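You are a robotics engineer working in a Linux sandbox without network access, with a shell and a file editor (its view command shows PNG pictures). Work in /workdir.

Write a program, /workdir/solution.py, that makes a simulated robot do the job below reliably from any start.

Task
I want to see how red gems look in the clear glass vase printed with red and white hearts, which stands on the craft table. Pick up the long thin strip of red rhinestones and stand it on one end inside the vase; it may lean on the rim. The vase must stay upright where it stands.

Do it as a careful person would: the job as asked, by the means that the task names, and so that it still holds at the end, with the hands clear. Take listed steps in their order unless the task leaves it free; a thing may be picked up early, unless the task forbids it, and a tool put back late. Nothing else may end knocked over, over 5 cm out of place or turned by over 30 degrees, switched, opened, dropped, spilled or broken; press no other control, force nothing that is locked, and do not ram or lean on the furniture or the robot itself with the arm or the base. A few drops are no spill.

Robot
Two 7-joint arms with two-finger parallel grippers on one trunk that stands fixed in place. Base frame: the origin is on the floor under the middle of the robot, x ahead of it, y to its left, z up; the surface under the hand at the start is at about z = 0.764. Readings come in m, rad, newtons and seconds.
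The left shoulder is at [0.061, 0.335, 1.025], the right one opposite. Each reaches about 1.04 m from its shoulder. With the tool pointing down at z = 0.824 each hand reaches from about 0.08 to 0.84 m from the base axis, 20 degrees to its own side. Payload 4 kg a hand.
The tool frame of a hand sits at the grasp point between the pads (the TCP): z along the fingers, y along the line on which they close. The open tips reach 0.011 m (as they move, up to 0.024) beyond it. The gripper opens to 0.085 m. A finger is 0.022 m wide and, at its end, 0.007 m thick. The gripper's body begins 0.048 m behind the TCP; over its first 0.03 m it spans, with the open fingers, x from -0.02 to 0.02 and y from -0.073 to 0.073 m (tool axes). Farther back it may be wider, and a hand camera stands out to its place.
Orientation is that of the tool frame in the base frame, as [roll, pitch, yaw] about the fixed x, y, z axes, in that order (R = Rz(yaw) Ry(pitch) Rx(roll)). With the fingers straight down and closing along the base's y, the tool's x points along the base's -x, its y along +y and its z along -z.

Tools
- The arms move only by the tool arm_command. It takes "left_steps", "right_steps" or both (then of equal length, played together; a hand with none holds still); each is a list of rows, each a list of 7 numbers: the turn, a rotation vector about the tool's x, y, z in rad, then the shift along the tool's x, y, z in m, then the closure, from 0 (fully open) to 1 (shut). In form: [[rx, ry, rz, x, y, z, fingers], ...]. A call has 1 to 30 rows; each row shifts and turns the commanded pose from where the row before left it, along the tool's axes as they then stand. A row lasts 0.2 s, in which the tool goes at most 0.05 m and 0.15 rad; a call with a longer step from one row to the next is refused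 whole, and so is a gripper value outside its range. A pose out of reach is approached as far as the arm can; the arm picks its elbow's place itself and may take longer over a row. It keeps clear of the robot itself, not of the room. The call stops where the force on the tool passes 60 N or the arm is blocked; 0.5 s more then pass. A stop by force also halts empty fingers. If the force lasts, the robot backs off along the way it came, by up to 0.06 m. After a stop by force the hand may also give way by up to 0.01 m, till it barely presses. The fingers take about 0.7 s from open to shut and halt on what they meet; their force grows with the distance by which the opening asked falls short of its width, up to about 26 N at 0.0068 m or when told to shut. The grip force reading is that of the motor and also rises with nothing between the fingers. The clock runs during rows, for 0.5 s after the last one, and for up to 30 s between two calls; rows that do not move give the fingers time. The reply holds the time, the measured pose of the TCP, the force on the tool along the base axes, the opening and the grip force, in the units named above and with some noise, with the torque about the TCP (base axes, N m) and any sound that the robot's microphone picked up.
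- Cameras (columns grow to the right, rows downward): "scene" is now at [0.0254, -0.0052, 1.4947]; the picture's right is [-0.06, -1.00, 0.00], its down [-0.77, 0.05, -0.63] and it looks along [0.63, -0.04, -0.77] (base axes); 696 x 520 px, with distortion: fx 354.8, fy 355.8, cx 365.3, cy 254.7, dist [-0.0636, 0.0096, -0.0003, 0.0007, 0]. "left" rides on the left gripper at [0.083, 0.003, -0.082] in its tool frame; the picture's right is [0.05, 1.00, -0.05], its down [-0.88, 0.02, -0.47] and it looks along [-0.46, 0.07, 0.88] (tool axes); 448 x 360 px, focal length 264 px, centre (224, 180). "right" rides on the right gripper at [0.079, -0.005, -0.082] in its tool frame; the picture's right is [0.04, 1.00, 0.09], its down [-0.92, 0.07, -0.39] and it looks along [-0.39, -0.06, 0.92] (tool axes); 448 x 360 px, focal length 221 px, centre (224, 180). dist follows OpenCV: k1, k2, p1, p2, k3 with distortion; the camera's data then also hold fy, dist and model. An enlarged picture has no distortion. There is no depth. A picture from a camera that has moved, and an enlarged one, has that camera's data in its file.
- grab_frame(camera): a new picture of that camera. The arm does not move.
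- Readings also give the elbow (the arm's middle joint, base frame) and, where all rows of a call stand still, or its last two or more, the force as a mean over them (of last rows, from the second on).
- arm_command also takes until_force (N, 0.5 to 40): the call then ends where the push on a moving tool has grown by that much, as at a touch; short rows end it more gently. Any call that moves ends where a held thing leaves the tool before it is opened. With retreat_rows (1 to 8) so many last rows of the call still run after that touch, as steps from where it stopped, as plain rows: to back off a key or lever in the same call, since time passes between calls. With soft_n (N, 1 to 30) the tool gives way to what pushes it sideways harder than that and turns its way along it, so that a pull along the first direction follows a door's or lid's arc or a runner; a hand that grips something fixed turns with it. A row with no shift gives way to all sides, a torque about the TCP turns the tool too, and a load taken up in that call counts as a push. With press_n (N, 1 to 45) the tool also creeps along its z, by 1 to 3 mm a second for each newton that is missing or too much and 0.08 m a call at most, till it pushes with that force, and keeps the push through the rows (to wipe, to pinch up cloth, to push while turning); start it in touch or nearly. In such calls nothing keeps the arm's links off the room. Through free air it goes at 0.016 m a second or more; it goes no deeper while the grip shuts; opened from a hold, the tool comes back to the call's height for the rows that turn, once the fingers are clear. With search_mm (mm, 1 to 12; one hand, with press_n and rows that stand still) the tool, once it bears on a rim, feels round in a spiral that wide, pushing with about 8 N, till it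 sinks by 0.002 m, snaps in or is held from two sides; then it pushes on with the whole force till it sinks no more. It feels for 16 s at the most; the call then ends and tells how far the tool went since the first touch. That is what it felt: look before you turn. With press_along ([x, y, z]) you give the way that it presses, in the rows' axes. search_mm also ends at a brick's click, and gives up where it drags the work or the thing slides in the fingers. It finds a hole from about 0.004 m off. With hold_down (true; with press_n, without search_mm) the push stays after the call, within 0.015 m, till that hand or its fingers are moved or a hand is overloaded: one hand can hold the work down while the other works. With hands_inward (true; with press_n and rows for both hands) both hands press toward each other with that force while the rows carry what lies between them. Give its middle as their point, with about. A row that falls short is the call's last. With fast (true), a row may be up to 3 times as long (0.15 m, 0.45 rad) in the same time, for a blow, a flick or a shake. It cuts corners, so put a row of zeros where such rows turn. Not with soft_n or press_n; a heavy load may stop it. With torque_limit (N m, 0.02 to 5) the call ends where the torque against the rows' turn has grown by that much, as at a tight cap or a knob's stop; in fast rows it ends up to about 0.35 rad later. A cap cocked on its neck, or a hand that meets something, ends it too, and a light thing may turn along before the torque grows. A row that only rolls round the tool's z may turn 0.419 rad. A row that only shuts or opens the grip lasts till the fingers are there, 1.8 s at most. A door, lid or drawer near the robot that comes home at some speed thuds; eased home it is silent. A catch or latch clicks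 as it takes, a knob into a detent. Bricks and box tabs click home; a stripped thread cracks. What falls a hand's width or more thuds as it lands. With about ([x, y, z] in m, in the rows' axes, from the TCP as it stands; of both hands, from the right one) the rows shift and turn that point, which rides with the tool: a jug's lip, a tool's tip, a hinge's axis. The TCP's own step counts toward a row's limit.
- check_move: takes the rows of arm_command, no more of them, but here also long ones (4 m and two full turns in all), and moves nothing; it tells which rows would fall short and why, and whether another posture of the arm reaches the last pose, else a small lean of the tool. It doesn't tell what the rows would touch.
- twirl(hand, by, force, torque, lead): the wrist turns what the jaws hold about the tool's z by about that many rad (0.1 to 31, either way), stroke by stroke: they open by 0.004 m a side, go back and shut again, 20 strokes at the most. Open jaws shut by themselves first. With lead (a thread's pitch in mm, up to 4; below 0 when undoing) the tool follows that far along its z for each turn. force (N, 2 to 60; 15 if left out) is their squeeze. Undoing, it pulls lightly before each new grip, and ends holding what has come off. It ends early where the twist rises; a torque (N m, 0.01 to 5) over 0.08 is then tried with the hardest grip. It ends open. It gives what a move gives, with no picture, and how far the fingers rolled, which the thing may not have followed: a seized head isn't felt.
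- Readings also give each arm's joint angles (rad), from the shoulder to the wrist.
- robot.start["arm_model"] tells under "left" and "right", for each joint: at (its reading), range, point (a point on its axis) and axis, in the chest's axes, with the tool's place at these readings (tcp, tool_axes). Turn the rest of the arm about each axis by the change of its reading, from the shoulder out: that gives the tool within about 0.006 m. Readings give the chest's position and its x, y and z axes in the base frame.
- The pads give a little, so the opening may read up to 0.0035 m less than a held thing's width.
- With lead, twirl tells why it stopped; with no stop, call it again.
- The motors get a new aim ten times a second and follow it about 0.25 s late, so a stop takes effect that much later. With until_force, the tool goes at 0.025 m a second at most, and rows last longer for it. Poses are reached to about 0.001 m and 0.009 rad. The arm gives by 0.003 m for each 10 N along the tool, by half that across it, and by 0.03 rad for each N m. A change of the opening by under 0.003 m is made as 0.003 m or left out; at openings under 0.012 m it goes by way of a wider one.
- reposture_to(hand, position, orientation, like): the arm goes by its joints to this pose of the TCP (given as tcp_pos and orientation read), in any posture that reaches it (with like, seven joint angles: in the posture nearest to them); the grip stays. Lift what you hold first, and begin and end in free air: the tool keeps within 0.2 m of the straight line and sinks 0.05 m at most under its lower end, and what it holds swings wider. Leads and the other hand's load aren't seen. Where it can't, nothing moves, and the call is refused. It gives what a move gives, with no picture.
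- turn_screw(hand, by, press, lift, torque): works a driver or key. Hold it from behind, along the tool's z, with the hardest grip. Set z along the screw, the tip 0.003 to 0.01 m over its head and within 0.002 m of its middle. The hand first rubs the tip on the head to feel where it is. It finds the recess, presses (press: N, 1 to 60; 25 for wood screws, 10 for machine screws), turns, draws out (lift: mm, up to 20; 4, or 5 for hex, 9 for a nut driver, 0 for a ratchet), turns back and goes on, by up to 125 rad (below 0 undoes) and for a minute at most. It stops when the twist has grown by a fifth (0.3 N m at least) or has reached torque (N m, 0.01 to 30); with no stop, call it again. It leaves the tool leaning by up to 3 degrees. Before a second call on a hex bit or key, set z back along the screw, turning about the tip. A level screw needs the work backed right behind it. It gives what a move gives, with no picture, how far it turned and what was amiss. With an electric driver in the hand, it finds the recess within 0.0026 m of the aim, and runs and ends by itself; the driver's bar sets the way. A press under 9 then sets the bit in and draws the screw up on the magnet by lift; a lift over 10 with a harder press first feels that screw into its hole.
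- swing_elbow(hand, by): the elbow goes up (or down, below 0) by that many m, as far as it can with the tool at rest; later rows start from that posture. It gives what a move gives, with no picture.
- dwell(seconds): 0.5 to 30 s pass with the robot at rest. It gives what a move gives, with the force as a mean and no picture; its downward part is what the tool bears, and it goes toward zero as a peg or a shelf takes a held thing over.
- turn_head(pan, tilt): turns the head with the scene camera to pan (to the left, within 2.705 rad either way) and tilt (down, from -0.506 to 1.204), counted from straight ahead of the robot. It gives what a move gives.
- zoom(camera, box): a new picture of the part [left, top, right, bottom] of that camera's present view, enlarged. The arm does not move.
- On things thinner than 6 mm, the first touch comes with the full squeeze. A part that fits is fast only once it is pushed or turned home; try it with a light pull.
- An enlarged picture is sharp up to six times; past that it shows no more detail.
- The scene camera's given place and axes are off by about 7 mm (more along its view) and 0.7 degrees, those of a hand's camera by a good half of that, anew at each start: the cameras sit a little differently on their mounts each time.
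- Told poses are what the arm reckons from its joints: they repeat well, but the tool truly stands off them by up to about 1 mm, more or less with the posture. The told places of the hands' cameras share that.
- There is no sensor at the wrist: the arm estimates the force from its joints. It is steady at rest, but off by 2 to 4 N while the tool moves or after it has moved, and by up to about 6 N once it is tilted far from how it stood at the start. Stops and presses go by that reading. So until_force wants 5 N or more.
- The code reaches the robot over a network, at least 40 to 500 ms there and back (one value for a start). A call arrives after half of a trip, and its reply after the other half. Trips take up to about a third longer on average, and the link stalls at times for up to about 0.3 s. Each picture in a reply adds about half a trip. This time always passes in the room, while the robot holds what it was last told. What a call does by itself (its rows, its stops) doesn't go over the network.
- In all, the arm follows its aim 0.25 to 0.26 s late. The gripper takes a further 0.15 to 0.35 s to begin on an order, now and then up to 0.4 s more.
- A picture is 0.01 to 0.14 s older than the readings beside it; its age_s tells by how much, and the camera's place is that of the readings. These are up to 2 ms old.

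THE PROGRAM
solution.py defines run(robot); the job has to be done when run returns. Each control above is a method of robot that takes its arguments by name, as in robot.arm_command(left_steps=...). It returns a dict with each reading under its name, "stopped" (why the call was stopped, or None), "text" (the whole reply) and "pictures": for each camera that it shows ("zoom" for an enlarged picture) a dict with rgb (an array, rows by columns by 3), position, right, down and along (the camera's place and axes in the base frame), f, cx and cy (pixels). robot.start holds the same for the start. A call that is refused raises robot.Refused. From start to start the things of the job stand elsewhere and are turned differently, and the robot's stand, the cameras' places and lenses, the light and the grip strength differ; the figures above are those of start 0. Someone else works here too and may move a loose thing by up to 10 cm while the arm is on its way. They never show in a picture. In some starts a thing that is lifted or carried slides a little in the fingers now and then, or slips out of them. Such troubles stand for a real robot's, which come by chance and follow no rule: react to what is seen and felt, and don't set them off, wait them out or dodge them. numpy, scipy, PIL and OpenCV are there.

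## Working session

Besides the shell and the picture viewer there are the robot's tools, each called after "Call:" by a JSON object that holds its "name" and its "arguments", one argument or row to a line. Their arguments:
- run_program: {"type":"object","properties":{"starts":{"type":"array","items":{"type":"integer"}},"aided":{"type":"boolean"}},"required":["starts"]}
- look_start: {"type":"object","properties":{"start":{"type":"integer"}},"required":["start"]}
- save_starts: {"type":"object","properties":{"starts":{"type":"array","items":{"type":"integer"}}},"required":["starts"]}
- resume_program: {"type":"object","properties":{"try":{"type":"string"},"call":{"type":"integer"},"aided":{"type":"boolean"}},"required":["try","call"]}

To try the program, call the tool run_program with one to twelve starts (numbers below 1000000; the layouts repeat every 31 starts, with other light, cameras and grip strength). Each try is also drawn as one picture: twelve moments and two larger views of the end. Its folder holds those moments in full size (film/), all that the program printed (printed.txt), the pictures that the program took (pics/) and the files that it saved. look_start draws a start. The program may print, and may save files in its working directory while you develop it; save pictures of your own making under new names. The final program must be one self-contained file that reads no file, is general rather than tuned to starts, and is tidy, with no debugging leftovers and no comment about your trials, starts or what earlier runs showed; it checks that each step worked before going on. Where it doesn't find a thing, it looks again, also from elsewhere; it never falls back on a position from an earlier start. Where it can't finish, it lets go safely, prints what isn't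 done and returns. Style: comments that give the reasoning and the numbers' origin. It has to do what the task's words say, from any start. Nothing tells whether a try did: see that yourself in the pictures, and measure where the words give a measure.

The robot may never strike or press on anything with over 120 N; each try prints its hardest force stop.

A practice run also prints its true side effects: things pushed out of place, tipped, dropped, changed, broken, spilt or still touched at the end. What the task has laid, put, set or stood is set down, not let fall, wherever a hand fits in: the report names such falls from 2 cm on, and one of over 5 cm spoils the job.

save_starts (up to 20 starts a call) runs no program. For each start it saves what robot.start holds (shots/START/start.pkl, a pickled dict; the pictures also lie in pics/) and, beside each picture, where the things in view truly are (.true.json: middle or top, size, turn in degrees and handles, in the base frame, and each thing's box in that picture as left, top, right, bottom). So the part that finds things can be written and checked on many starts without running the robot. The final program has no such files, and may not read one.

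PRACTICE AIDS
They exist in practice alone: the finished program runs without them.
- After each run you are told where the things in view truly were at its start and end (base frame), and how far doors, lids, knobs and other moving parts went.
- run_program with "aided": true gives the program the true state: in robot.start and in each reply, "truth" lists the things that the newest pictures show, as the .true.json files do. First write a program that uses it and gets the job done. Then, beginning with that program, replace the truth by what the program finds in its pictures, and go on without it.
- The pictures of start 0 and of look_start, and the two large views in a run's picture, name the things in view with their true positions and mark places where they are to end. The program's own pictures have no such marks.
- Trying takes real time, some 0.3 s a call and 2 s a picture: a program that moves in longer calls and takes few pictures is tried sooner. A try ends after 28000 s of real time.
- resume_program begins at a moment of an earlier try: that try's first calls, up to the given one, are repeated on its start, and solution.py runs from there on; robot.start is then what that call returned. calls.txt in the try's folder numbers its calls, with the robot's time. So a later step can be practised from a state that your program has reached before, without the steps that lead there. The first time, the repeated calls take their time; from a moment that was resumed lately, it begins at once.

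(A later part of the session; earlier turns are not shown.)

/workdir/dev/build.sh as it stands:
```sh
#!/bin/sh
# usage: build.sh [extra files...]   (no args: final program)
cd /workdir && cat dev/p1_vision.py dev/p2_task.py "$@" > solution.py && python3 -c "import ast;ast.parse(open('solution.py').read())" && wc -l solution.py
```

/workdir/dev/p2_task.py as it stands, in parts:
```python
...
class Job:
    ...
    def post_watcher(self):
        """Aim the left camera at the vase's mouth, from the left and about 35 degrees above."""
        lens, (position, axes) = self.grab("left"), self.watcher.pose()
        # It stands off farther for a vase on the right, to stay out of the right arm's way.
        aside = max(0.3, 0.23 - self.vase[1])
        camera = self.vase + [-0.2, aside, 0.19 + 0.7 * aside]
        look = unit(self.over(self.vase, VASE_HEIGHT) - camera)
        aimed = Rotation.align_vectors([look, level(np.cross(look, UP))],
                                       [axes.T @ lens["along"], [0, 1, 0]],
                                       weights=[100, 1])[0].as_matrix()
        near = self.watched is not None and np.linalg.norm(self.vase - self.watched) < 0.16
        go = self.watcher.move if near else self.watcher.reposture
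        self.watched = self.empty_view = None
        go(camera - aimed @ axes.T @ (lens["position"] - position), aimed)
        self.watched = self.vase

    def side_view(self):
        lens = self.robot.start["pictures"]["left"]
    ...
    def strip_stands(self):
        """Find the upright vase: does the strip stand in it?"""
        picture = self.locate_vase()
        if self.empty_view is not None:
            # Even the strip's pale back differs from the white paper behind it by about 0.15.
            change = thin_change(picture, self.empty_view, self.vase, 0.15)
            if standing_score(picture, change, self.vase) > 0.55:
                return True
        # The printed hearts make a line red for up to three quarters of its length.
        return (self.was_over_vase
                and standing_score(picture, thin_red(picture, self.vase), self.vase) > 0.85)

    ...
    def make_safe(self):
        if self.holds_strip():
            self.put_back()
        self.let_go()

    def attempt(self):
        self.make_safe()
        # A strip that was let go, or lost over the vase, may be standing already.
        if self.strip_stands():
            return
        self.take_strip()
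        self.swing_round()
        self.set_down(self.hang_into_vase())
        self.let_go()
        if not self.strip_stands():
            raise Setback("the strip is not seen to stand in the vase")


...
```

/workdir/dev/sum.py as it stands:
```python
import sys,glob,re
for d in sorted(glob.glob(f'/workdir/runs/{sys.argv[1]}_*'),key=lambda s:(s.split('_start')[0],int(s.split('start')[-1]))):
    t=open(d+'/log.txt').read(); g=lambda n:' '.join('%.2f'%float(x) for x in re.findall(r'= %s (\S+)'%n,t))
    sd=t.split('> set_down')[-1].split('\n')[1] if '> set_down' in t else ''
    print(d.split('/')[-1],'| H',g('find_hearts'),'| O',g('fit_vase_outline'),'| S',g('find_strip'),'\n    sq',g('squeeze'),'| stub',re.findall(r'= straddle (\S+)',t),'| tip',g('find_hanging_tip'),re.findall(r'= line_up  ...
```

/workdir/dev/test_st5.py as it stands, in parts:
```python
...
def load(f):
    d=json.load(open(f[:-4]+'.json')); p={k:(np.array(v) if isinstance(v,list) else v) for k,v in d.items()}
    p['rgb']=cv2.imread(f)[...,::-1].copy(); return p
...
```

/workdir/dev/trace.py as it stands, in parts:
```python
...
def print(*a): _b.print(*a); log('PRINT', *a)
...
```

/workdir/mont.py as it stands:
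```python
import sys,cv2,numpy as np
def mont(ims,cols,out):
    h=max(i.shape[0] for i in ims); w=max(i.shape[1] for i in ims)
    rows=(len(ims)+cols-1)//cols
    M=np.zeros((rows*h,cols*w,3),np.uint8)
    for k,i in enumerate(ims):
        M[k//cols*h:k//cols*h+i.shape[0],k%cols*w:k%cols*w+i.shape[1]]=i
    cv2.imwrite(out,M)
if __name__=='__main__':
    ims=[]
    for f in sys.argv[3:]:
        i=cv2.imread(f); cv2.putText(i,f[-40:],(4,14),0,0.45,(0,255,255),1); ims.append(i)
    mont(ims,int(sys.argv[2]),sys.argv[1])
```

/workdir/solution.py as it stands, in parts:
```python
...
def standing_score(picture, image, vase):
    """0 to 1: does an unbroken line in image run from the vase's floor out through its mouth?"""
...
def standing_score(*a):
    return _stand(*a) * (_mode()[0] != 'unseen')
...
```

Call:
{"name": "run_program", "arguments": {
  "starts": [148,43,36,34,41],
  "aided": true
}}

```text
start 148: the program ran to its end; ended at 96 s after 46 calls; force stops 0; side effects: none; picture: runs/023_start148/film.png
truly, at the start (base frame, m): rhinestone strip middle [0.627, -0.13, 0.753], turned -32.0 degrees; heart print vase middle [1.02, -0.01, 0.824], turned -177.0 degrees
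truly, at the end (base frame, m): rhinestone strip middle [1.01, 0.013, 0.88], turned -78.0 degrees; heart print vase middle [1.02, -0.01, 0.824], turned -177.0 degrees; gem bowl middle [0.868, 0.257, 0.791], turned -89.0 degrees; teaspoon middle [0.754, 0.331, 0.758], turned 4.0 degrees; LED tea light middle [0.968, 0.176, 0.769], turned -49.0 degrees; white paper strip middle [0.695, 0.125, 0.752], its own corners [[0.638, 0.264, 0.752], [0.627, -0.01, 0.752], [0.752, -0.015, 0.752], [0.763, 0.259, 0.752]], 100% lying open; paint dish middle [0.957, 0.405, 0.765], turned -130.0 degrees; nozzle cap middle [1.098, -0.185, 0.861], turned -98.0 degrees; LED tea light middle [1.071, 0.261, 0.769], turned -42.0 degrees; white paper sheet middle [0.764, 0.472, 0.752], its own corners [[0.617, 0.568, 0.752], [0.634, 0.353, 0.752], [0.912, 0.376, 0.752], [0.895, 0.591, 0.752]], 100% lying open; string art plaque middle [0.737, -0.33, 0.904], turned 173.0 degrees; rinse cup middle [1.092, 0.385, 0.794], turned -63.0 degrees; round bead case middle [0.912, -0.361, 0.892], turned -93.0 degrees; glue bottle middle [1.098, -0.185, 0.803], turned -98.0 degrees; paint brush middle [0.758, -0.221, 0.755], turned -4.0 degrees; butterfly box flap middle [0.762, -0.286, 0.807], turned to -0.0 degrees (shut 0.0, open 95.0)
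truly, parts that move: butterfly box flap turns from 0 (shut) to 95 (open) degrees: -0 at the start, -0 to -0 on the way, -0 at the end; butterfly box lid turns from 0 (shut) to 115 (open) degrees: -0 at the start, -0 to -0 on the way, -0 at the end; easel strut turns from 0 (shut) to 45 (open) degrees: 45.2 at the start, 45.2 to 45.2 on the way, 45.2 at the end; bead case lid turns from 0 (shut) to 130 (open) degrees: -0 at the start, -0 to -0 on the way, -0 at the end; rose print box flap turns from 0 (shut) to 95 (open) degrees: 0 at the start, 0 to 0 on the way, 0 at the end
TEST ('none',)
Setback: the strip is no longer under the hand.
Done: the strip stands in the vase.

start 43: the program ran to its end; ended at 161 s after 85 calls; force stops 0; side effects: none; picture: runs/023_start43/film.png
truly, at the start (base frame, m): rhinestone strip middle [0.601, -0.093, 0.751], turned 165.0 degrees; heart print vase middle [0.95, 0.11, 0.823], turned -28.0 degrees
truly, at the end (base frame, m): rhinestone strip middle [0.942, 0.134, 0.879], turned 114.0 degrees; heart print vase middle [0.95, 0.11, 0.823], turned -28.0 degrees; gem bowl middle [0.83, 0.273, 0.789], turned -56.0 degrees; teaspoon middle [0.687, 0.341, 0.757], turned -1.0 degrees; paint dish middle [0.92, 0.427, 0.764], turned -97.0 degrees; white paper sheet middle [0.707, 0.484, 0.75], its own corners [[0.556, 0.574, 0.75], [0.582, 0.359, 0.75], [0.859, 0.394, 0.75], [0.832, 0.608, 0.75]], 100% lying open; jar lid middle [1.041, 0.268, 0.817], turned -142.0 degrees; LED tea light middle [0.946, 0.229, 0.768], turned -75.0 degrees; LED tea light middle [0.993, 0.339, 0.768], turned -54.0 degrees; white paper strip middle [0.663, 0.138, 0.75], its own corners [[0.614, 0.281, 0.75],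 [0.587, 0.007, 0.75], [0.711, -0.005, 0.75], [0.738, 0.269, 0.75]], 100% lying open; pearl bead jar middle [1.041, 0.268, 0.785], turned -142.0 degrees; large wooden heart middle [0.953, 0.532, 0.753], turned -94.0 degrees; rinse cup middle [1.083, 0.387, 0.793], turned -81.0 degrees; flat back gem middle [0.834, 0.643, 0.756], turned -43.0 degrees; flat back gem middle [0.815, 0.659, 0.756], turned 142.0 degrees; flat back gem middle [0.861, 0.653, 0.756], turned -6.0 degrees
truly, parts that move: butterfly box flap turns from 0 (shut) to 95 (open) degrees: -0 at the start, -0 to -0 on the way, -0 at the end; butterfly box lid turns from 0 (shut) to 115 (open) degrees: -0 at the start, -0 to -0 on the way, -0 at the end; easel strut turns from 0 (shut) to 45 (open) degrees: 45.2 at the start, 45.2 to 45.2 on the way, 45.2 at the end
TEST ('drop', 5)
Setback: the pinch on the strip has gone slack.
Done: the strip stands in the vase.

start 36: the program ran to its end; ended at 115 s after 54 calls; force stops 0; side effects: none; picture: runs/023_start36/film.png
truly, at the start (base frame, m): rhinestone strip middle [0.619, -0.144, 0.754], turned 12.0 degrees; heart print vase middle [0.96, -0.072, 0.826], turned -37.0 degrees; string art plaque middle [0.663, -0.403, 0.907], turned 172.0 degrees; white paper strip middle [0.668, 0.04, 0.753], its own corners [[0.616, 0.182, 0.753], [0.595, -0.092, 0.753], [0.719, -0.102, 0.753], [0.741, 0.172, 0.753]], 100% lying open; easel strut middle [0.658, -0.439, 0.884], turned to 45.2 degrees (shut 0.0, open 45.0)
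truly, at the end (base frame, m): rhinestone strip middle [0.96, -0.046, 0.882], turned -90.0 degrees; heart print vase middle [0.96, -0.072, 0.826], turned -37.0 degrees; gem bowl middle [0.859, 0.168, 0.792], turned -144.0 degrees; teaspoon middle [0.721, 0.239, 0.76], turned -4.0 degrees; white paper strip middle [0.669, 0.044, 0.753], its own corners [[0.618, 0.186, 0.753], [0.594, -0.088, 0.753], [0.719, -0.099, 0.753], [0.743, 0.175, 0.753]], 100% lying open; string art plaque middle [0.663, -0.403, 0.907], turned 172.0 degrees; white paper sheet middle [0.751, 0.384, 0.753], its own corners [[0.607, 0.486, 0.753], [0.616, 0.27, 0.753], [0.895, 0.282, 0.753], [0.885, 0.498, 0.753]], 100% lying open; paint dish middle [0.941, 0.282, 0.767], turned -122.0 degrees; jar lid middle [1.043, 0.13, 0.82], turned -85.0 degrees; LED tea light middle [0.973, 0.095, 0.771], turned -64.0 degrees; easel strut middle [0.658, -0.439, 0.884], turned to 45.2 degrees (shut 0.0, open 45.0); butterfly box flap middle [0.689, -0.359, 0.809], turned to -0.0 degrees (shut 0.0, open 95.0); pearl bead jar middle [1.043, 0.13, 0.788], turned -85.0 degrees; LED tea light middle [1.031, 0.205, 0.771], turned -49.0 degrees; butterfly box lid middle [0.688, -0.433, 0.839], turned to -0.0 degrees (shut 0.0, open 115.0); paint brush middle [0.731, -0.287, 0.757], turned -33.0 degrees
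truly, parts that move: easel strut turns from 0 (shut) to 45 (open) degrees: 45.2 at the start, 45.2 to 45.2 on the way, 45.2 at the end; butterfly box flap turns from 0 (shut) to 95 (open) degrees: -0 at the start, -0 to -0 on the way, -0 at the end; butterfly box lid turns from 0 (shut) to 115 (open) degrees: -0 at the start, -0 to -0 on the way, -0 at the end
TEST ('drop', 6)
Setback: the pinch on the strip has gone slack.
Done: the strip stands in the vase.

start 34: the program ran to its end; ended at 186 s after 69 calls; force stops 0; side effects: none; picture: runs/023_start34/film.png
truly, at the start (base frame, m): rhinestone strip middle [0.673, -0.228, 0.756], turned -1.0 degrees; heart print vase middle [0.86, -0.096, 0.827], turned -102.0 degrees; string art plaque middle [0.726, -0.468, 0.91], turned 154.0 degrees
truly, at the end (base frame, m): rhinestone strip middle [0.859, -0.07, 0.883], turned 86.0 degrees; heart print vase middle [0.86, -0.096, 0.827], turned -102.0 degrees; white paper strip middle [0.733, -0.03, 0.755], its own corners [[0.696, 0.117, 0.755], [0.648, -0.154, 0.755], [0.771, -0.176, 0.755], [0.819, 0.095, 0.755]], 100% lying open; teaspoon middle [0.788, 0.156, 0.762], turned -18.0 degrees; white paper sheet middle [0.849, 0.305, 0.755], its own corners [[0.716, 0.42, 0.755], [0.704, 0.205, 0.755], [0.983, 0.19, 0.755], [0.994, 0.406, 0.755]], 100% lying open; gem bowl middle [0.932, 0.085, 0.794], turned -96.0 degrees; string art plaque middle [0.726, -0.468, 0.91], turned 154.0 degrees
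truly, parts that move: butterfly box flap turns from 0 (shut) to 95 (open) degrees: -0 at the start, -0 to -0 on the way, -0 at the end; butterfly box lid turns from 0 (shut) to 115 (open) degrees: -0 at the start, -0 to -0 on the way, -0 at the end
TEST ('slack', 8)
Setback: the pinch on the strip has gone slack.
Done: the strip stands in the vase.

start 41: the program ran to its end; ended at 354 s after 170 calls; force stops 0; side effects: none; picture: runs/023_start41/film.png
truly, at the start (base frame, m): rhinestone strip middle [0.606, -0.186, 0.758], turned 164.0 degrees; heart print vase middle [0.819, -0.117, 0.829], turned 96.0 degrees; white paper strip middle [0.653, -0.002, 0.757], its own corners [[0.613, 0.144, 0.757], [0.57, -0.128, 0.757], [0.693, -0.148, 0.757], [0.737, 0.124, 0.757]], 100% lying open
truly, at the end (base frame, m): rhinestone strip middle [0.817, -0.091, 0.885], turned -86.0 degrees; heart print vase middle [0.819, -0.117, 0.829], turned 96.0 degrees; white paper strip middle [0.637, -0.008, 0.757], its own corners [[0.627, 0.143, 0.757], [0.529, -0.114, 0.757], [0.646, -0.159, 0.757], [0.744, 0.098, 0.757]], 100% lying open; teaspoon middle [0.736, 0.196, 0.763], turned -3.0 degrees; gem bowl middle [0.841, 0.109, 0.796], turned -109.0 degrees; white paper sheet middle [0.764, 0.334, 0.757], its own corners [[0.629, 0.448, 0.757], [0.62, 0.232, 0.757], [0.899, 0.221, 0.757], [0.907, 0.437, 0.757]], 100% lying open; string art plaque middle [0.657, -0.45, 0.917], turned 168.0 degrees; butterfly box flap middle [0.686, -0.409, 0.812], turned to -0.0 degrees (shut 0.0, open 95.0); paint brush middle [0.735, -0.357, 0.76], turned 13.0 degrees; LED tea light middle [0.954, 0.028, 0.774], turned -125.0 degrees
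truly, parts that move: butterfly box flap turns from 0 (shut) to 95 (open) degrees: -0 at the start, -0 to -0 on the way, -0 at the end; butterfly box lid turns from 0 (shut) to 115 (open) degrees: -0 at the start, -0 to -0 on the way, -0 at the end; easel strut turns from 0 (shut) to 45 (open) degrees: 45.2 at the start, 45.2 to 45.2 on the way, 45.2 at the end; rose print box flap turns from 0 (shut) to 95 (open) degrees: 0 at the start, 0 to 0 on the way, 0 at the end
TEST ('dropmove', 6)
Setback: the pinch on the strip has gone slack.
Setback: the right arm stopped in row 3 (right hand): the held thing left the tool; the commanded pose is now the measured one.
Setback: the right arm stopped in row 4 (right hand): the held thing left the tool; the commanded pose is now the measured one.
Done: the strip stands in the vase.
```

```bash
cd /workdir && python3 dev/sum.py 023; dev/lg 023_start148 180 | grep -n -B16 -A14 "PRINT Setback"; echo; dev/lg 023_start41 170 | grep -n "PRINT\|plan_grip \[\|squeeze\|straddle [0-9]\|grab_frame right\|thud" | cut -c1-150
```

```text
023_start34 | H 0.99 0.89 0.79 0.71 0.78 0.82 | O 0.53 0.57 0.58 0.54 0.57 0.57 0.57 0.52 0.54 | S 0.24 0.22 0.12 0.10 0.23 0.24 0.17 0.14 
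    sq 3.60 6.37 | stub ['0.0313', '0.0319'] | tip 0.13 0.13 ['0.2262', '0.2261'] | stand 0.04 0.23 0.99 | floorstop ["TEST ('slack', 8)", 'Setback: the pinch on the strip has gone slack.']
023_start36 | H 1.00 0.97 0.96 0.95 | O 0.62 0.65 0.62 | S 0.18 0.22 0.13 0.10 
    sq 1.70 0.77 1.57 3.50 0.03 0.10 | stub ['0.0270'] | tip  [] | stand 0.97  ["TEST ('drop', 6)", 'Setback: the pinch on the strip has gone slack.']
023_start41 | H 1.00 0.96 0.98 0.96 0.97 0.97 0.97 0.97 | O 0.62 0.65 0.66 0.61 0.60 0.58 0.60 0.56 0.60 | S 0.22 0.24 0.16 0.12 0.05 0.25 0.26 0.17 0.14 0.25 0.26 0.17 0.13 0.18 0.19 0.10 0.10 
    sq 3.37 0.07 0.10 0.03 0.03 0.10 0.07 0.07 0.10 0.03 0.03 7.70 0.00 0.47 0.60 0.17 0.03 29.43 3.33 0.03 0.07 1.17 4.20 | stub ['0.0286', '0.0329', '0.0326', '0.0300'] | tip 0.10 ['0.2280'] | stand 0.06 0.35 0.41 0.36 0.53 0.37 0.66 | floorstop ["TEST ('dropmove', 6)", 'Setback: the pinch on the strip has gone slack.', 'Setback: the right arm stopped in row 3 (right hand): the held thing left the tool; the commanded pose is now the measured one.', 'Setback: the right arm stopped in row 4 (right hand): the held thing left the tool; the commanded pose is now the measured one.']
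023_start43 | H 0.94 0.91 0.88 0.89 0.88 0.83 | O 0.64 0.62 0.65 0.61 0.64 0.64 0.62 | S 0.22 0.21 0.13 0.08 0.02 0.24 0.24 0.12 0.06 
    sq 0.03 0.53 6.00 0.10 0.03 0.40 4.37 | stub ['0.0311', '0.0336'] | tip 0.12 ['0.2580'] | stand 0.77  ["TEST ('drop', 5)", 'Setback: the pinch on the strip has gone slack.']
023_start148 | H 0.92 0.85 0.85 0.83 0.86 | O 0.56 0.56 0.55 0.56 0.54 0.55 | S 0.21 0.22 0.13 0.01 0.21 0.24 0.11 0.11 
    sq 3.87 | stub ['0.0310'] | tip 0.13 ['0.2360'] | stand 0.94 | floorstop ["TEST ('none',)", 'Setback: the strip is no longer under the hand.']
29-  = look_again [[ 0.5072 -0.0594  0.7655] [ 0.7152 -0.1869  0.7655]]
30-> offset_from_pinch
31-  = offset_from_pinch 0.0003 0.0076
32-    arm r 21.3 [0.5283, -0.0817, 0.9065] F [0.6, 0.1, 0.5] w 0.0316 0.0 
33-    arm r 25.6 [0.5325, -0.0751, 0.8167] F [0.6, -1.2, 0.4] w 0.0316 0.1 
34-> look_closely
35-    grab_frame right ([0.627, -0.13, 0.753], -32.0, [0.751, 0.754]) ([1.02, -0.01, 0.824], -177.0, [0.751, 0.897])
36-  = find_strip 0.1269 [[ 0.5058 -0.0568  0.7655] [ 0.6525 -0.1485  0.7655]]
37-  = look_closely [[ 0.5058 -0.0568  0.7655] [ 0.6525 -0.1485  0.7655]]
38-> offset_from_pinch
39-  = offset_from_pinch -0.0022 0.0014
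40-> touch_table
41-    arm r 31.5 [0.5329, -0.0749, 0.7745] F [0.0, -0.1, 1.1] w 0.0316 0.1 stopped in row 24 (right hand): the force on the tool changed by as much as was asked; the commanded pose n
42-> look_closely
43-    grab_frame right ([0.7, -0.121, 0.753], -31.0, [0.751, 0.754]) ([1.02, -0.01, 0.824], -177.0, [0.751, 0.897])
44-  = find_strip 0.0074 [[ 0.5822 -0.0339  0.752 ] [ 0.5912 -0.0402  0.752 ]]
45:PRINT Setback: the strip is no longer under the hand.
46-> let_go
47-    arm r 34.1 [0.5313, -0.0751, 0.8936] F [0.1, -1.3, 0.1] w 0.0316 0.0 
48-    arm r 36.1 [0.4527, -0.1181, 1.0904] F [0.1, -1.0, 0.0] w 0.0316 0.0 
49-    arm r 38.7 [0.4528, -0.118, 1.09] F [-0.2, -1.2, -0.2] w 0.0853 0.0 
50-> strip_stands
51-> locate_vase
52-> watch_vase
53-    zoom left ([0.7, -0.121, 0.753], -31.0, [0.751, 0.754]) ([1.02, -0.01, 0.824], -177.0, [0.751, 0.897])
54-  = find_hearts 0.8462 [1.008  0.0015 0.7505]
55-  = fit_vase_outline 0.5555 [ 1.017  -0.0105  0.7505]
56-  = watch_vase <pic>
57-  = locate_vase <pic>
58-  = strip_stands False
59-> locate_strip

1:PRINT TEST ('dropmove', 6)
18:    grab_frame right ([0.606, -0.186, 0.758], 164.0, [0.756, 0.759]) ([0.819, -0.117, 0.829], 96.0, [0.756, 0.902])
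22:  = plan_grip [[ 0.4789 -0.1473  0.7655] [ 0.7262 -0.2136  0.7655]] 0.0300 0.0000
27:    grab_frame right ([0.606, -0.186, 0.758], 164.0, [0.756, 0.759]) ([0.819, -0.117, 0.829], 96.0, [0.756, 0.902])
35:    grab_frame right ([0.606, -0.186, 0.758], 164.0, [0.756, 0.759]) ([0.819, -0.117, 0.829], 96.0, [0.756, 0.902])
43:    grab_frame right ([0.606, -0.186, 0.758], 164.0, [0.756, 0.759]) ([0.819, -0.117, 0.829], 96.0, [0.756, 0.902])
48:  = straddle 0.0286
53:  = squeeze 3.3667
69:    arm r 49.9 [0.7963, -0.1186, 1.1739] F [-2.7, 1.2, 2.5] w 0.0129 0.0  heard: thud
72:  = squeeze 0.0667
82:PRINT Setback: the pinch on the strip has gone slack.
85:  = squeeze 0.1000
103:    grab_frame right ([0.723, -0.072, 0.758], 23.0, [0.756, 0.759]) ([0.819, -0.117, 0.829], 96.0, [0.756, 0.902])
109:  = plan_grip [[ 0.6081 -0.1217  0.7573] [ 0.8465 -0.0229  0.7573]] 0.0300 0.0000
114:    grab_frame right ([0.723, -0.072, 0.758], 23.0, [0.756, 0.759]) ([0.819, -0.117, 0.829], 96.0, [0.756, 0.902])
122:    grab_frame right ([0.723, -0.072, 0.758], 23.0, [0.756, 0.759]) ([0.819, -0.117, 0.829], 96.0, [0.756, 0.902])
130:    grab_frame right ([0.724, -0.072, 0.758], 23.0, [0.756, 0.759]) ([0.819, -0.117, 0.829], 96.0, [0.756, 0.902])
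135:  = straddle 0.0329
140:  = squeeze 0.0333
145:  = squeeze 0.0333
150:  = squeeze 0.1000
155:  = squeeze 0.0667
160:  = squeeze 0.0667
165:  = squeeze 0.1000
170:  = squeeze 0.0333
175:  = squeeze 0.0333
179:  = squeeze 7.7000
183:PRINT Setback: the right arm stopped in row 3 (right hand): the held thing left the tool; the commanded pose is now the measured one.
186:  = squeeze 0.0000
204:    grab_frame right ([0.723, -0.07, 0.758], 23.0, [0.756, 0.759]) ([0.819, -0.117, 0.829], 96.0, [0.756, 0.902])
208:  = plan_grip [[ 0.6032 -0.1151  0.7573] [ 0.8453 -0.0148  0.7573]] 0.0300 0.0000
213:    grab_frame right ([0.723, -0.07, 0.758], 23.0, [0.756, 0.759]) ([0.819, -0.117, 0.829], 96.0, [0.756, 0.902])
221:    grab_frame right ([0.723, -0.07, 0.758], 23.0, [0.756, 0.759]) ([0.819, -0.117, 0.829], 96.0, [0.756, 0.902])
229:    grab_frame right ([0.723, -0.07, 0.758], 23.0, [0.756, 0.759]) ([0.819, -0.117, 0.829], 96.0, [0.756, 0.902])
234:  = straddle 0.0326
239:  = squeeze 0.4667
244:  = squeeze 0.6000
249:  = squeeze 0.1667
254:  = squeeze 0.0333
259:  = squeeze 29.4333
264:  = squeeze 3.3333
271:PRINT Setback: the right arm stopped in row 4 (right hand): the held thing left the tool; the commanded pose is now the measured one.
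274:  = squeeze 0.0333
292:    grab_frame right ([0.523, -0.079, 0.758], 31.0, [0.756, 0.759]) ([0.819, -0.117, 0.829], 96.0, [0.756, 0.902])
296:  = plan_grip [[ 0.4105 -0.1436  0.7573] [ 0.6339 -0.0067  0.7573]] 0.0300 0.0000
301:    grab_frame right ([0.523, -0.079, 0.758], 31.0, [0.756, 0.759]) ([0.819, -0.117, 0.829], 96.0, [0.756, 0.902])
309:    grab_frame right ([0.523, -0.079, 0.758], 31.0, [0.756, 0.759]) ([0.819, -0.117, 0.829], 96.0, [0.756, 0.902])
317:    grab_frame right ([0.523, -0.079, 0.758], 31.0, [0.756, 0.759]) ([0.819, -0.117, 0.829], 96.0, [0.756, 0.902])
322:  = straddle 0.0300
327:  = squeeze 0.0667
332:  = squeeze 1.1667
337:  = squeeze 4.2000
380:PRINT Done: the strip stands in the vase.
```

View /workdir/runs/023_start41/film.png

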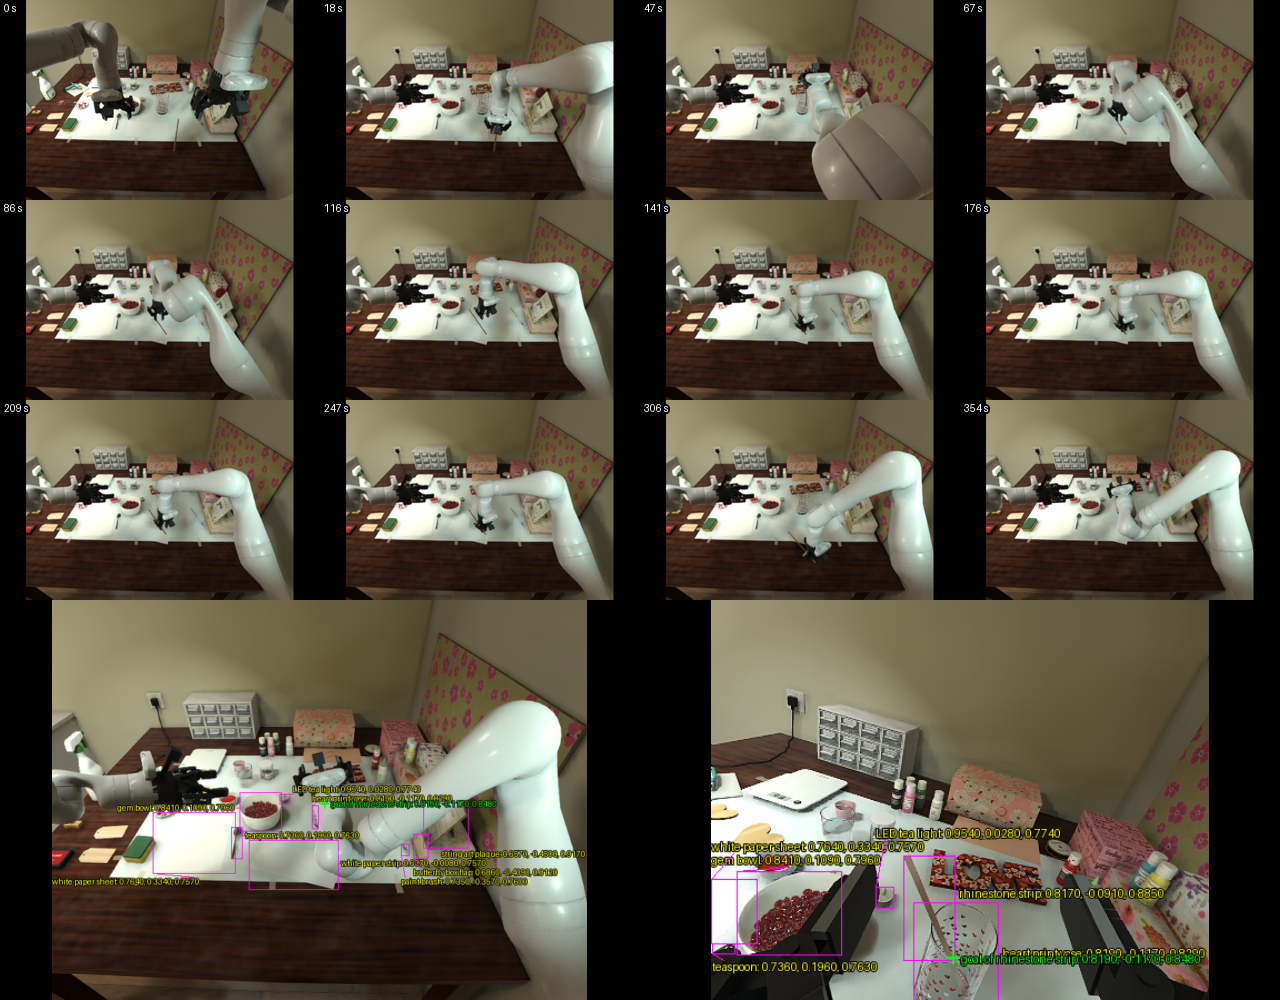

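```bash
cd /workdir && cat > /tmp/v.py <<'E'
import pickle,sys,cv2,numpy as np
sys.path.insert(0,'/workdir');sys.path.insert(0,'/workdir/dev')
from mont import mont
ims=[]
for run in ('41','43'):
    D=[e for e in pickle.load(open(f'/workdir/runs/023_start{run}/data.pkl','rb')) if e['tag']=='standing_score']
    for e in D[::2]:
        p,img,v=e['args']; print(run,round(float(e['result']),2),p['position'],p['along'],p['f'],p['rgb'].mean())
        ims+=[p['rgb'][...,::-1].copy(),cv2.cvtColor((img*255).astype(np.uint8),cv2.COLOR_GRAY2BGR)]
mont(ims,4,'/tmp/m.png')
E
python3 /tmp/v.py
```

```text
41 0.06 [0.6057 0.2302 1.1956] [ 0.406  -0.7053 -0.5811] 459.4 120.16967799272487
41 0.41 [0.6057 0.2301 1.1956] [ 0.4059 -0.7053 -0.5811] 459.4 102.22340443121693
41 0.53 [0.6057 0.2301 1.1956] [ 0.406  -0.7053 -0.5811] 459.4 110.57779431216932
41 0.66 [0.6057 0.2301 1.1955] [ 0.4058 -0.7054 -0.5811] 459.4 111.95580563822752
43 0.77 [0.7538 0.4071 1.1501] [ 0.4495 -0.6828 -0.5759] 414.7 122.46368840939154
```

View /tmp/m.png

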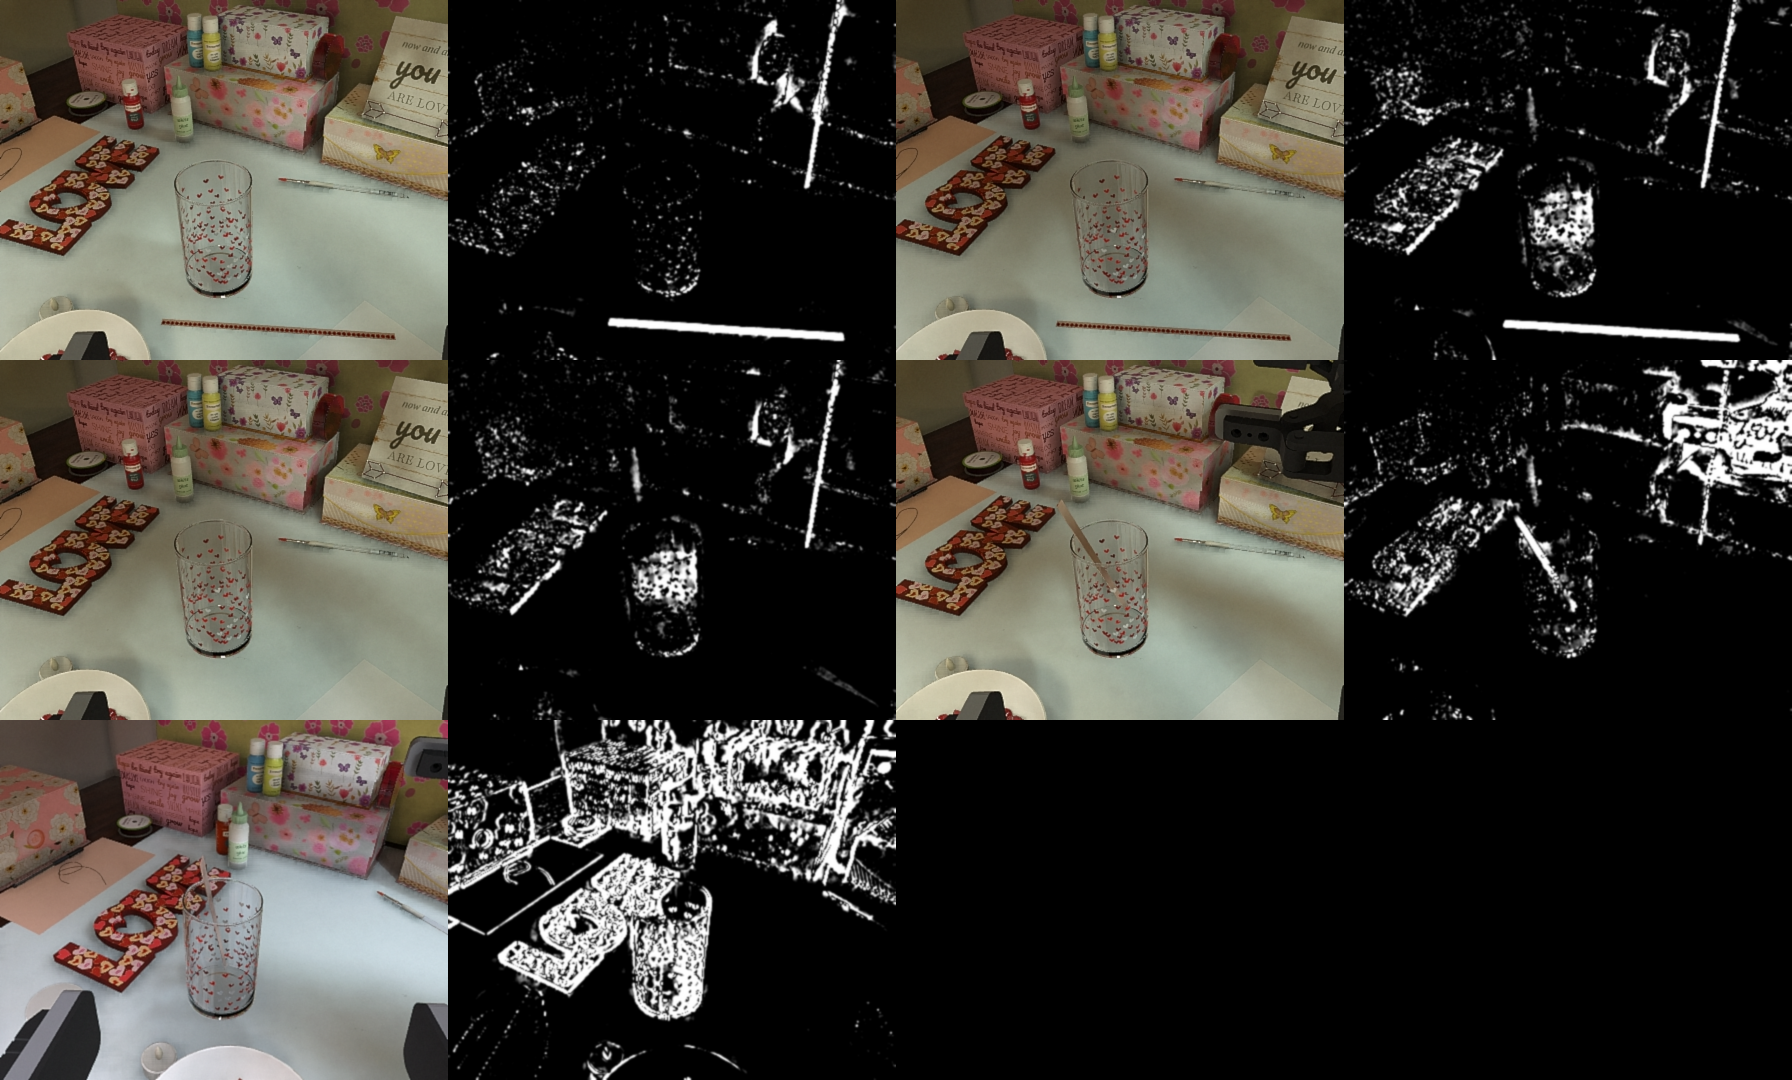

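```bash
cd /workdir && for f in runs/023_start43/pics/*_zoom.json; do echo $f $(python3 -c "
import json,sys;d=json.load(open('$f'));print([round(x,4) for x in d['position']],[round(x,4) for x in d['along']],d['f'],d['cx'],d['cy'])"); done; dev/lg 023_start43 170 | tail -48; python3 mont.py /tmp/m.png 4 $(ls runs/023_start43/pics/*_zoom.png | tail -8)
```

```text
runs/023_start43/pics/001_zoom.json [0.0287, -0.014, 1.501] [0.6803, -0.1126, -0.7242] 1175.4 520.1 405.9
runs/023_start43/pics/005_zoom.json [0.7052, 0.41, 1.1641] [0.4494, -0.6831, -0.5757] 415.8 224.0 180.0
runs/023_start43/pics/062_zoom.json [0.705, 0.4097, 1.1643] [0.4492, -0.683, -0.5758] 415.8 224.0 180.0
runs/023_start43/pics/091_zoom.json [0.705, 0.4097, 1.1644] [0.4495, -0.6828, -0.5759] 415.8 224.0 180.0
runs/023_start43/pics/094_zoom.json [0.7541, 0.4062, 1.15] [0.4474, -0.684, -0.5763] 414.7 224.0 180.0
runs/023_start43/pics/096_zoom.json [0.7538, 0.4072, 1.15] [0.4495, -0.6826, -0.5761] 414.7 224.0 180.0
runs/023_start43/pics/098_zoom.json [0.7538, 0.4072, 1.15] [0.4496, -0.6827, -0.576] 414.7 224.0 180.0
runs/023_start43/pics/107_zoom.json [0.7538, 0.4071, 1.1501] [0.4495, -0.6828, -0.5759] 414.7 224.0 180.0
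> lift_to_turning_place
    arm r 129.1 [0.5756, 0.0212, 0.8746] F [0.4, -1.3, 2.0] w 0.008 4.5 
    arm r 131.3 [0.4243, -0.096, 0.8732] F [2.3, -0.9, 3.4] w 0.008 4.2 
  = lift_to_turning_place 0.1000
    arm r 134.4 [0.4947, 0.0134, 0.8735] F [1.5, -1.0, 1.4] w 0.008 4.4 
    arm r 137.6 [0.6108, -0.0464, 0.8734] F [0.8, -0.1, 2.6] w 0.008 4.7 
> hang_into_vase
    arm r 141.8 [0.7906, 0.0454, 1.1619] F [-0.3, -0.1, 2.9] w 0.008 3.8 
> watch_vase
    zoom left ([0.813, 0.054, 1.068], -148.0, [0.938, 1.198]) ([0.95, 0.11, 0.823], -28.0, [0.75, 0.896])
  = find_hearts 0.8904 [0.9425 0.1175 0.7497]
  = fit_vase_outline 0.6471 [0.953  0.107  0.7497]
> post_watcher
    grab_frame left ([0.813, 0.054, 1.068], -151.0, [0.938, 1.198]) ([0.95, 0.11, 0.823], -28.0, [0.75, 0.896])
    arm l 143.2 [0.7815, 0.3471, 1.0592] F [1.0, -2.0, 1.3] w 0.0851 0.0 
    zoom left ([0.813, 0.054, 1.068], -152.0, [0.938, 1.198]) ([0.95, 0.11, 0.823], -28.0, [0.75, 0.896])
  = find_hearts 0.8845 [0.953  0.112  0.7497]
  = fit_vase_outline 0.6110 [0.9545 0.106  0.7497]
  = watch_vase <pic>
> line_up
    arm r 145.3 [0.933, 0.0974, 1.1624] F [-1.4, -0.6, 3.2] w 0.008 4.5 
    zoom left ([0.955, 0.106, 1.068], -158.0, [0.938, 1.198]) ([0.95, 0.11, 0.823], -28.0, [0.75, 0.896])
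  = fit_vase_outline 0.6402 [0.953  0.1075 0.7497]
  = find_hanging_tip 0.1154 [0.9564 0.1062 0.9044]
  = line_up 0.2580
    arm r 148.0 [0.9329, 0.0974, 1.0276] F [-0.5, -0.3, 4.2] w 0.008 4.3 
    zoom left ([0.956, 0.106, 0.934], -151.0, [0.804, 1.064]) ([0.95, 0.11, 0.823], -28.0, [0.75, 0.896])
  = fit_vase_outline 0.6407 [0.953  0.1075 0.7497]
  = hang_into_vase 0.2580
> set_down
    arm r 152.9 [0.9339, 0.098, 0.9863] F [-0.8, -0.6, 7.0] w 0.008 4.4 
    arm r 153.6 [0.9333, 0.0979, 0.9901] F [-0.1, -0.3, 3.4] w 0.008 4.4 
    arm r 155.6 [0.9189, 0.1357, 0.9839] F [-1.2, -0.4, 3.3] w 0.008 5.0 
> let_go
    arm r 158.2 [0.9181, 0.1363, 0.9842] F [-1.3, -0.2, 3.3] w 0.0851 0.1 
    arm r 160.1 [0.8066, 0.0937, 1.0242] F [-0.5, 0.4, 2.6] w 0.0847 0.1 
    arm r 161.1 [0.8066, 0.094, 1.0901] F [-0.4, -0.7, 4.2] w 0.0851 0.0 
> strip_stands
> locate_vase
> watch_vase
    zoom left ([0.942, 0.134, 0.879], 114.0, [0.762, 0.996]) ([0.95, 0.11, 0.823], -28.0, [0.75, 0.896])
  = find_hearts 0.8297 [0.9445 0.126  0.7497]
  = fit_vase_outline 0.6208 [0.952  0.1065 0.7497]
  = watch_vase <pic>
  = locate_vase <pic>
  = standing_score 0.7664
  = strip_stands True
PRINT Done: the strip stands in the vase.
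```

View /tmp/m.png

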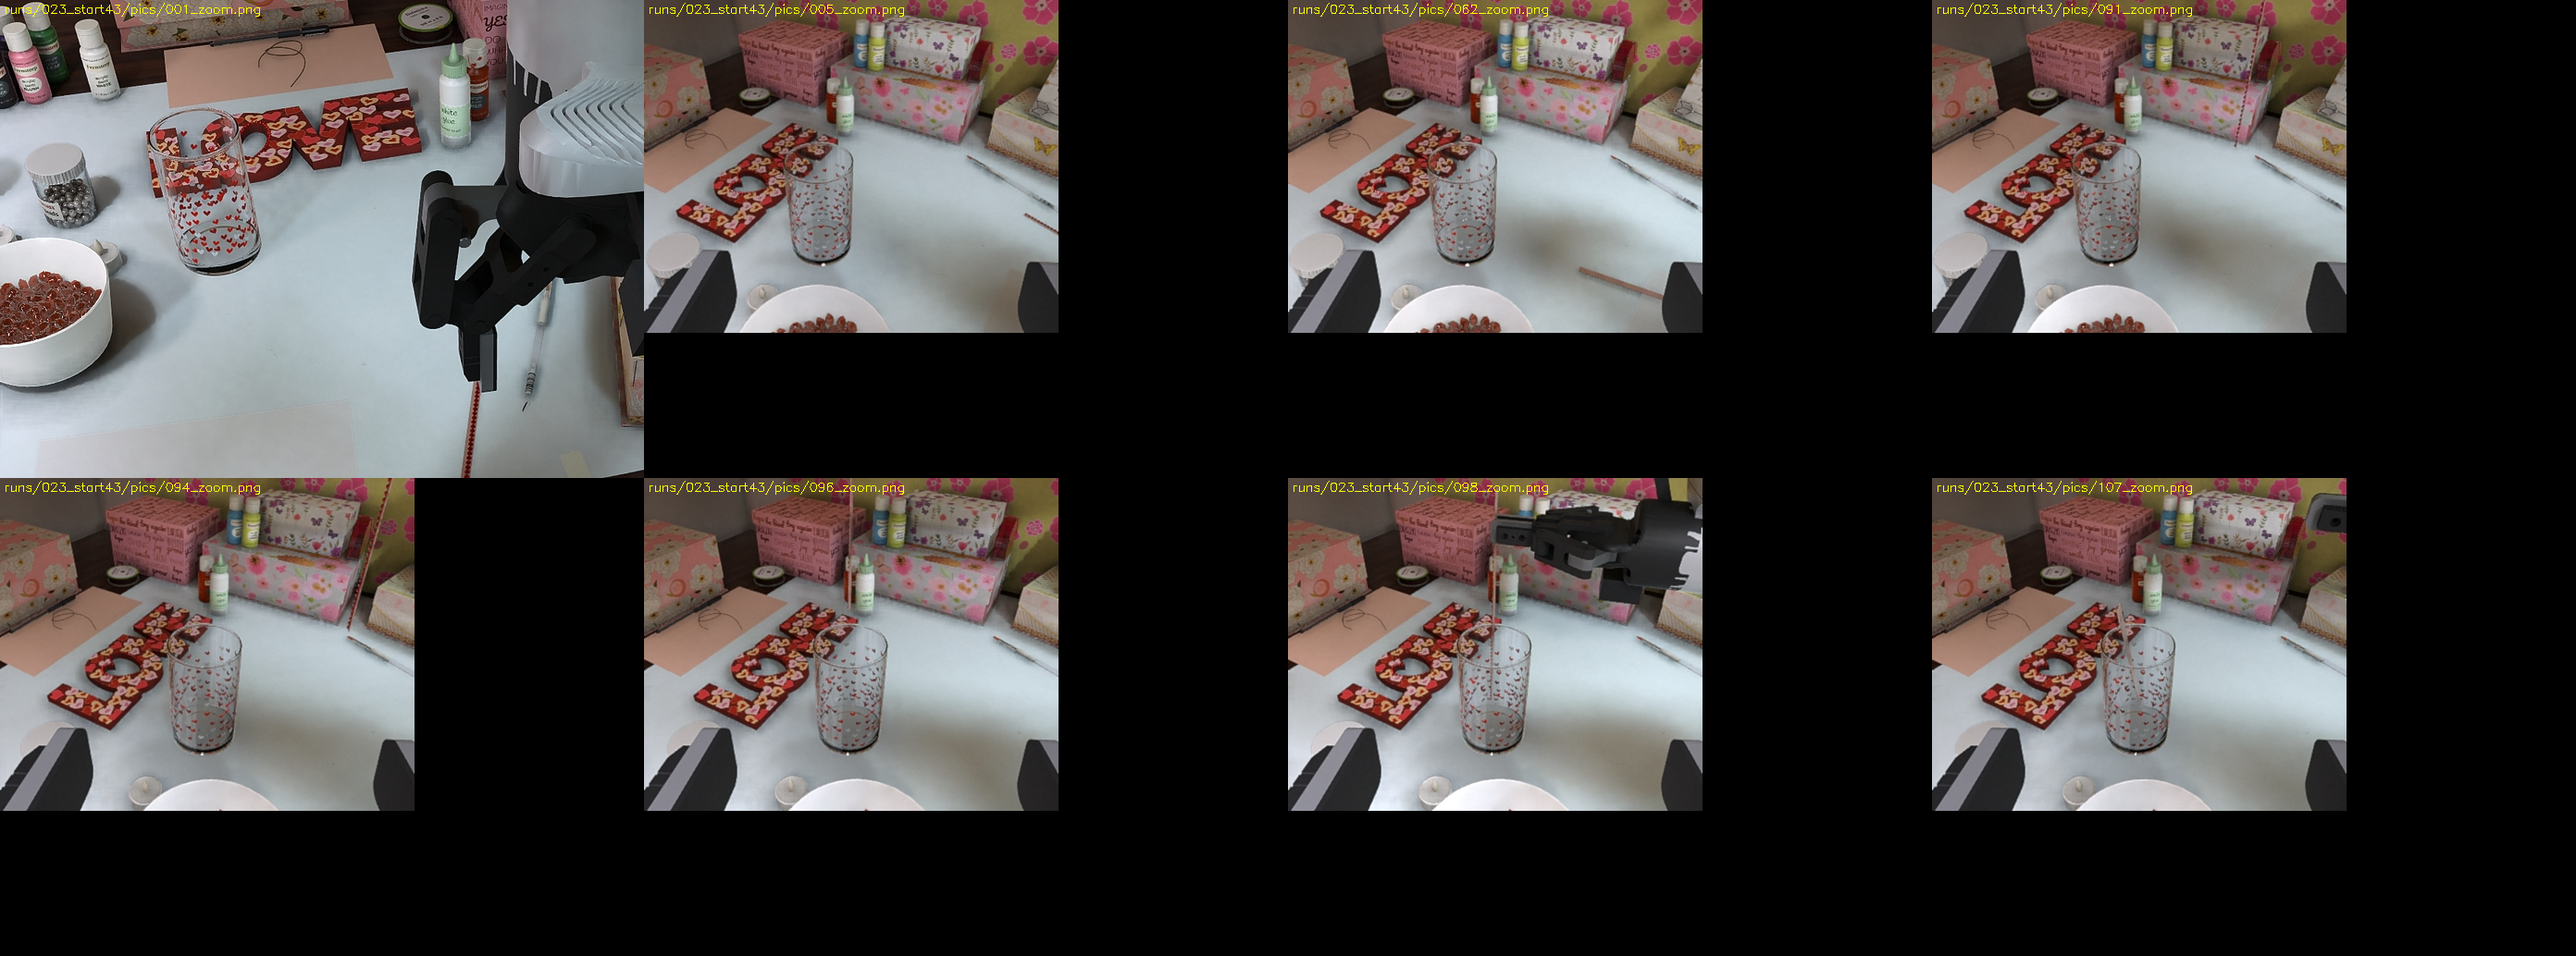

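```bash
cd /workdir && python3 - <<'E'
def rep(a,b):
    global s
    assert s.count(a)==1,a
    s=s.replace(a,b)
p='dev/p2_task.py'
s=open(p).read()
rep('''        self.watched = self.vase

''','''        # Its pictures are compared pixel by pixel, so the arm has to creep its last mm first.
        self.robot.dwell(seconds=2)
        self.watched = self.vase

''')
rep("standing_score(picture, change, self.vase) > 0.55","standing_score(picture, change, self.vase) > 0.5")
rep('''        self.make_safe()
        # A strip that was let go''','''        self.make_safe()
        self.empty_view = None  # the arm's shadows have shifted since
        # A strip that was let go''')
open(p,'w').write(s)
E
dev/build.sh; awk 'length>100{print FILENAME": "FNR}' solution.py; cp solution.py dev/final_v3.py
```

```text
955 solution.py
```

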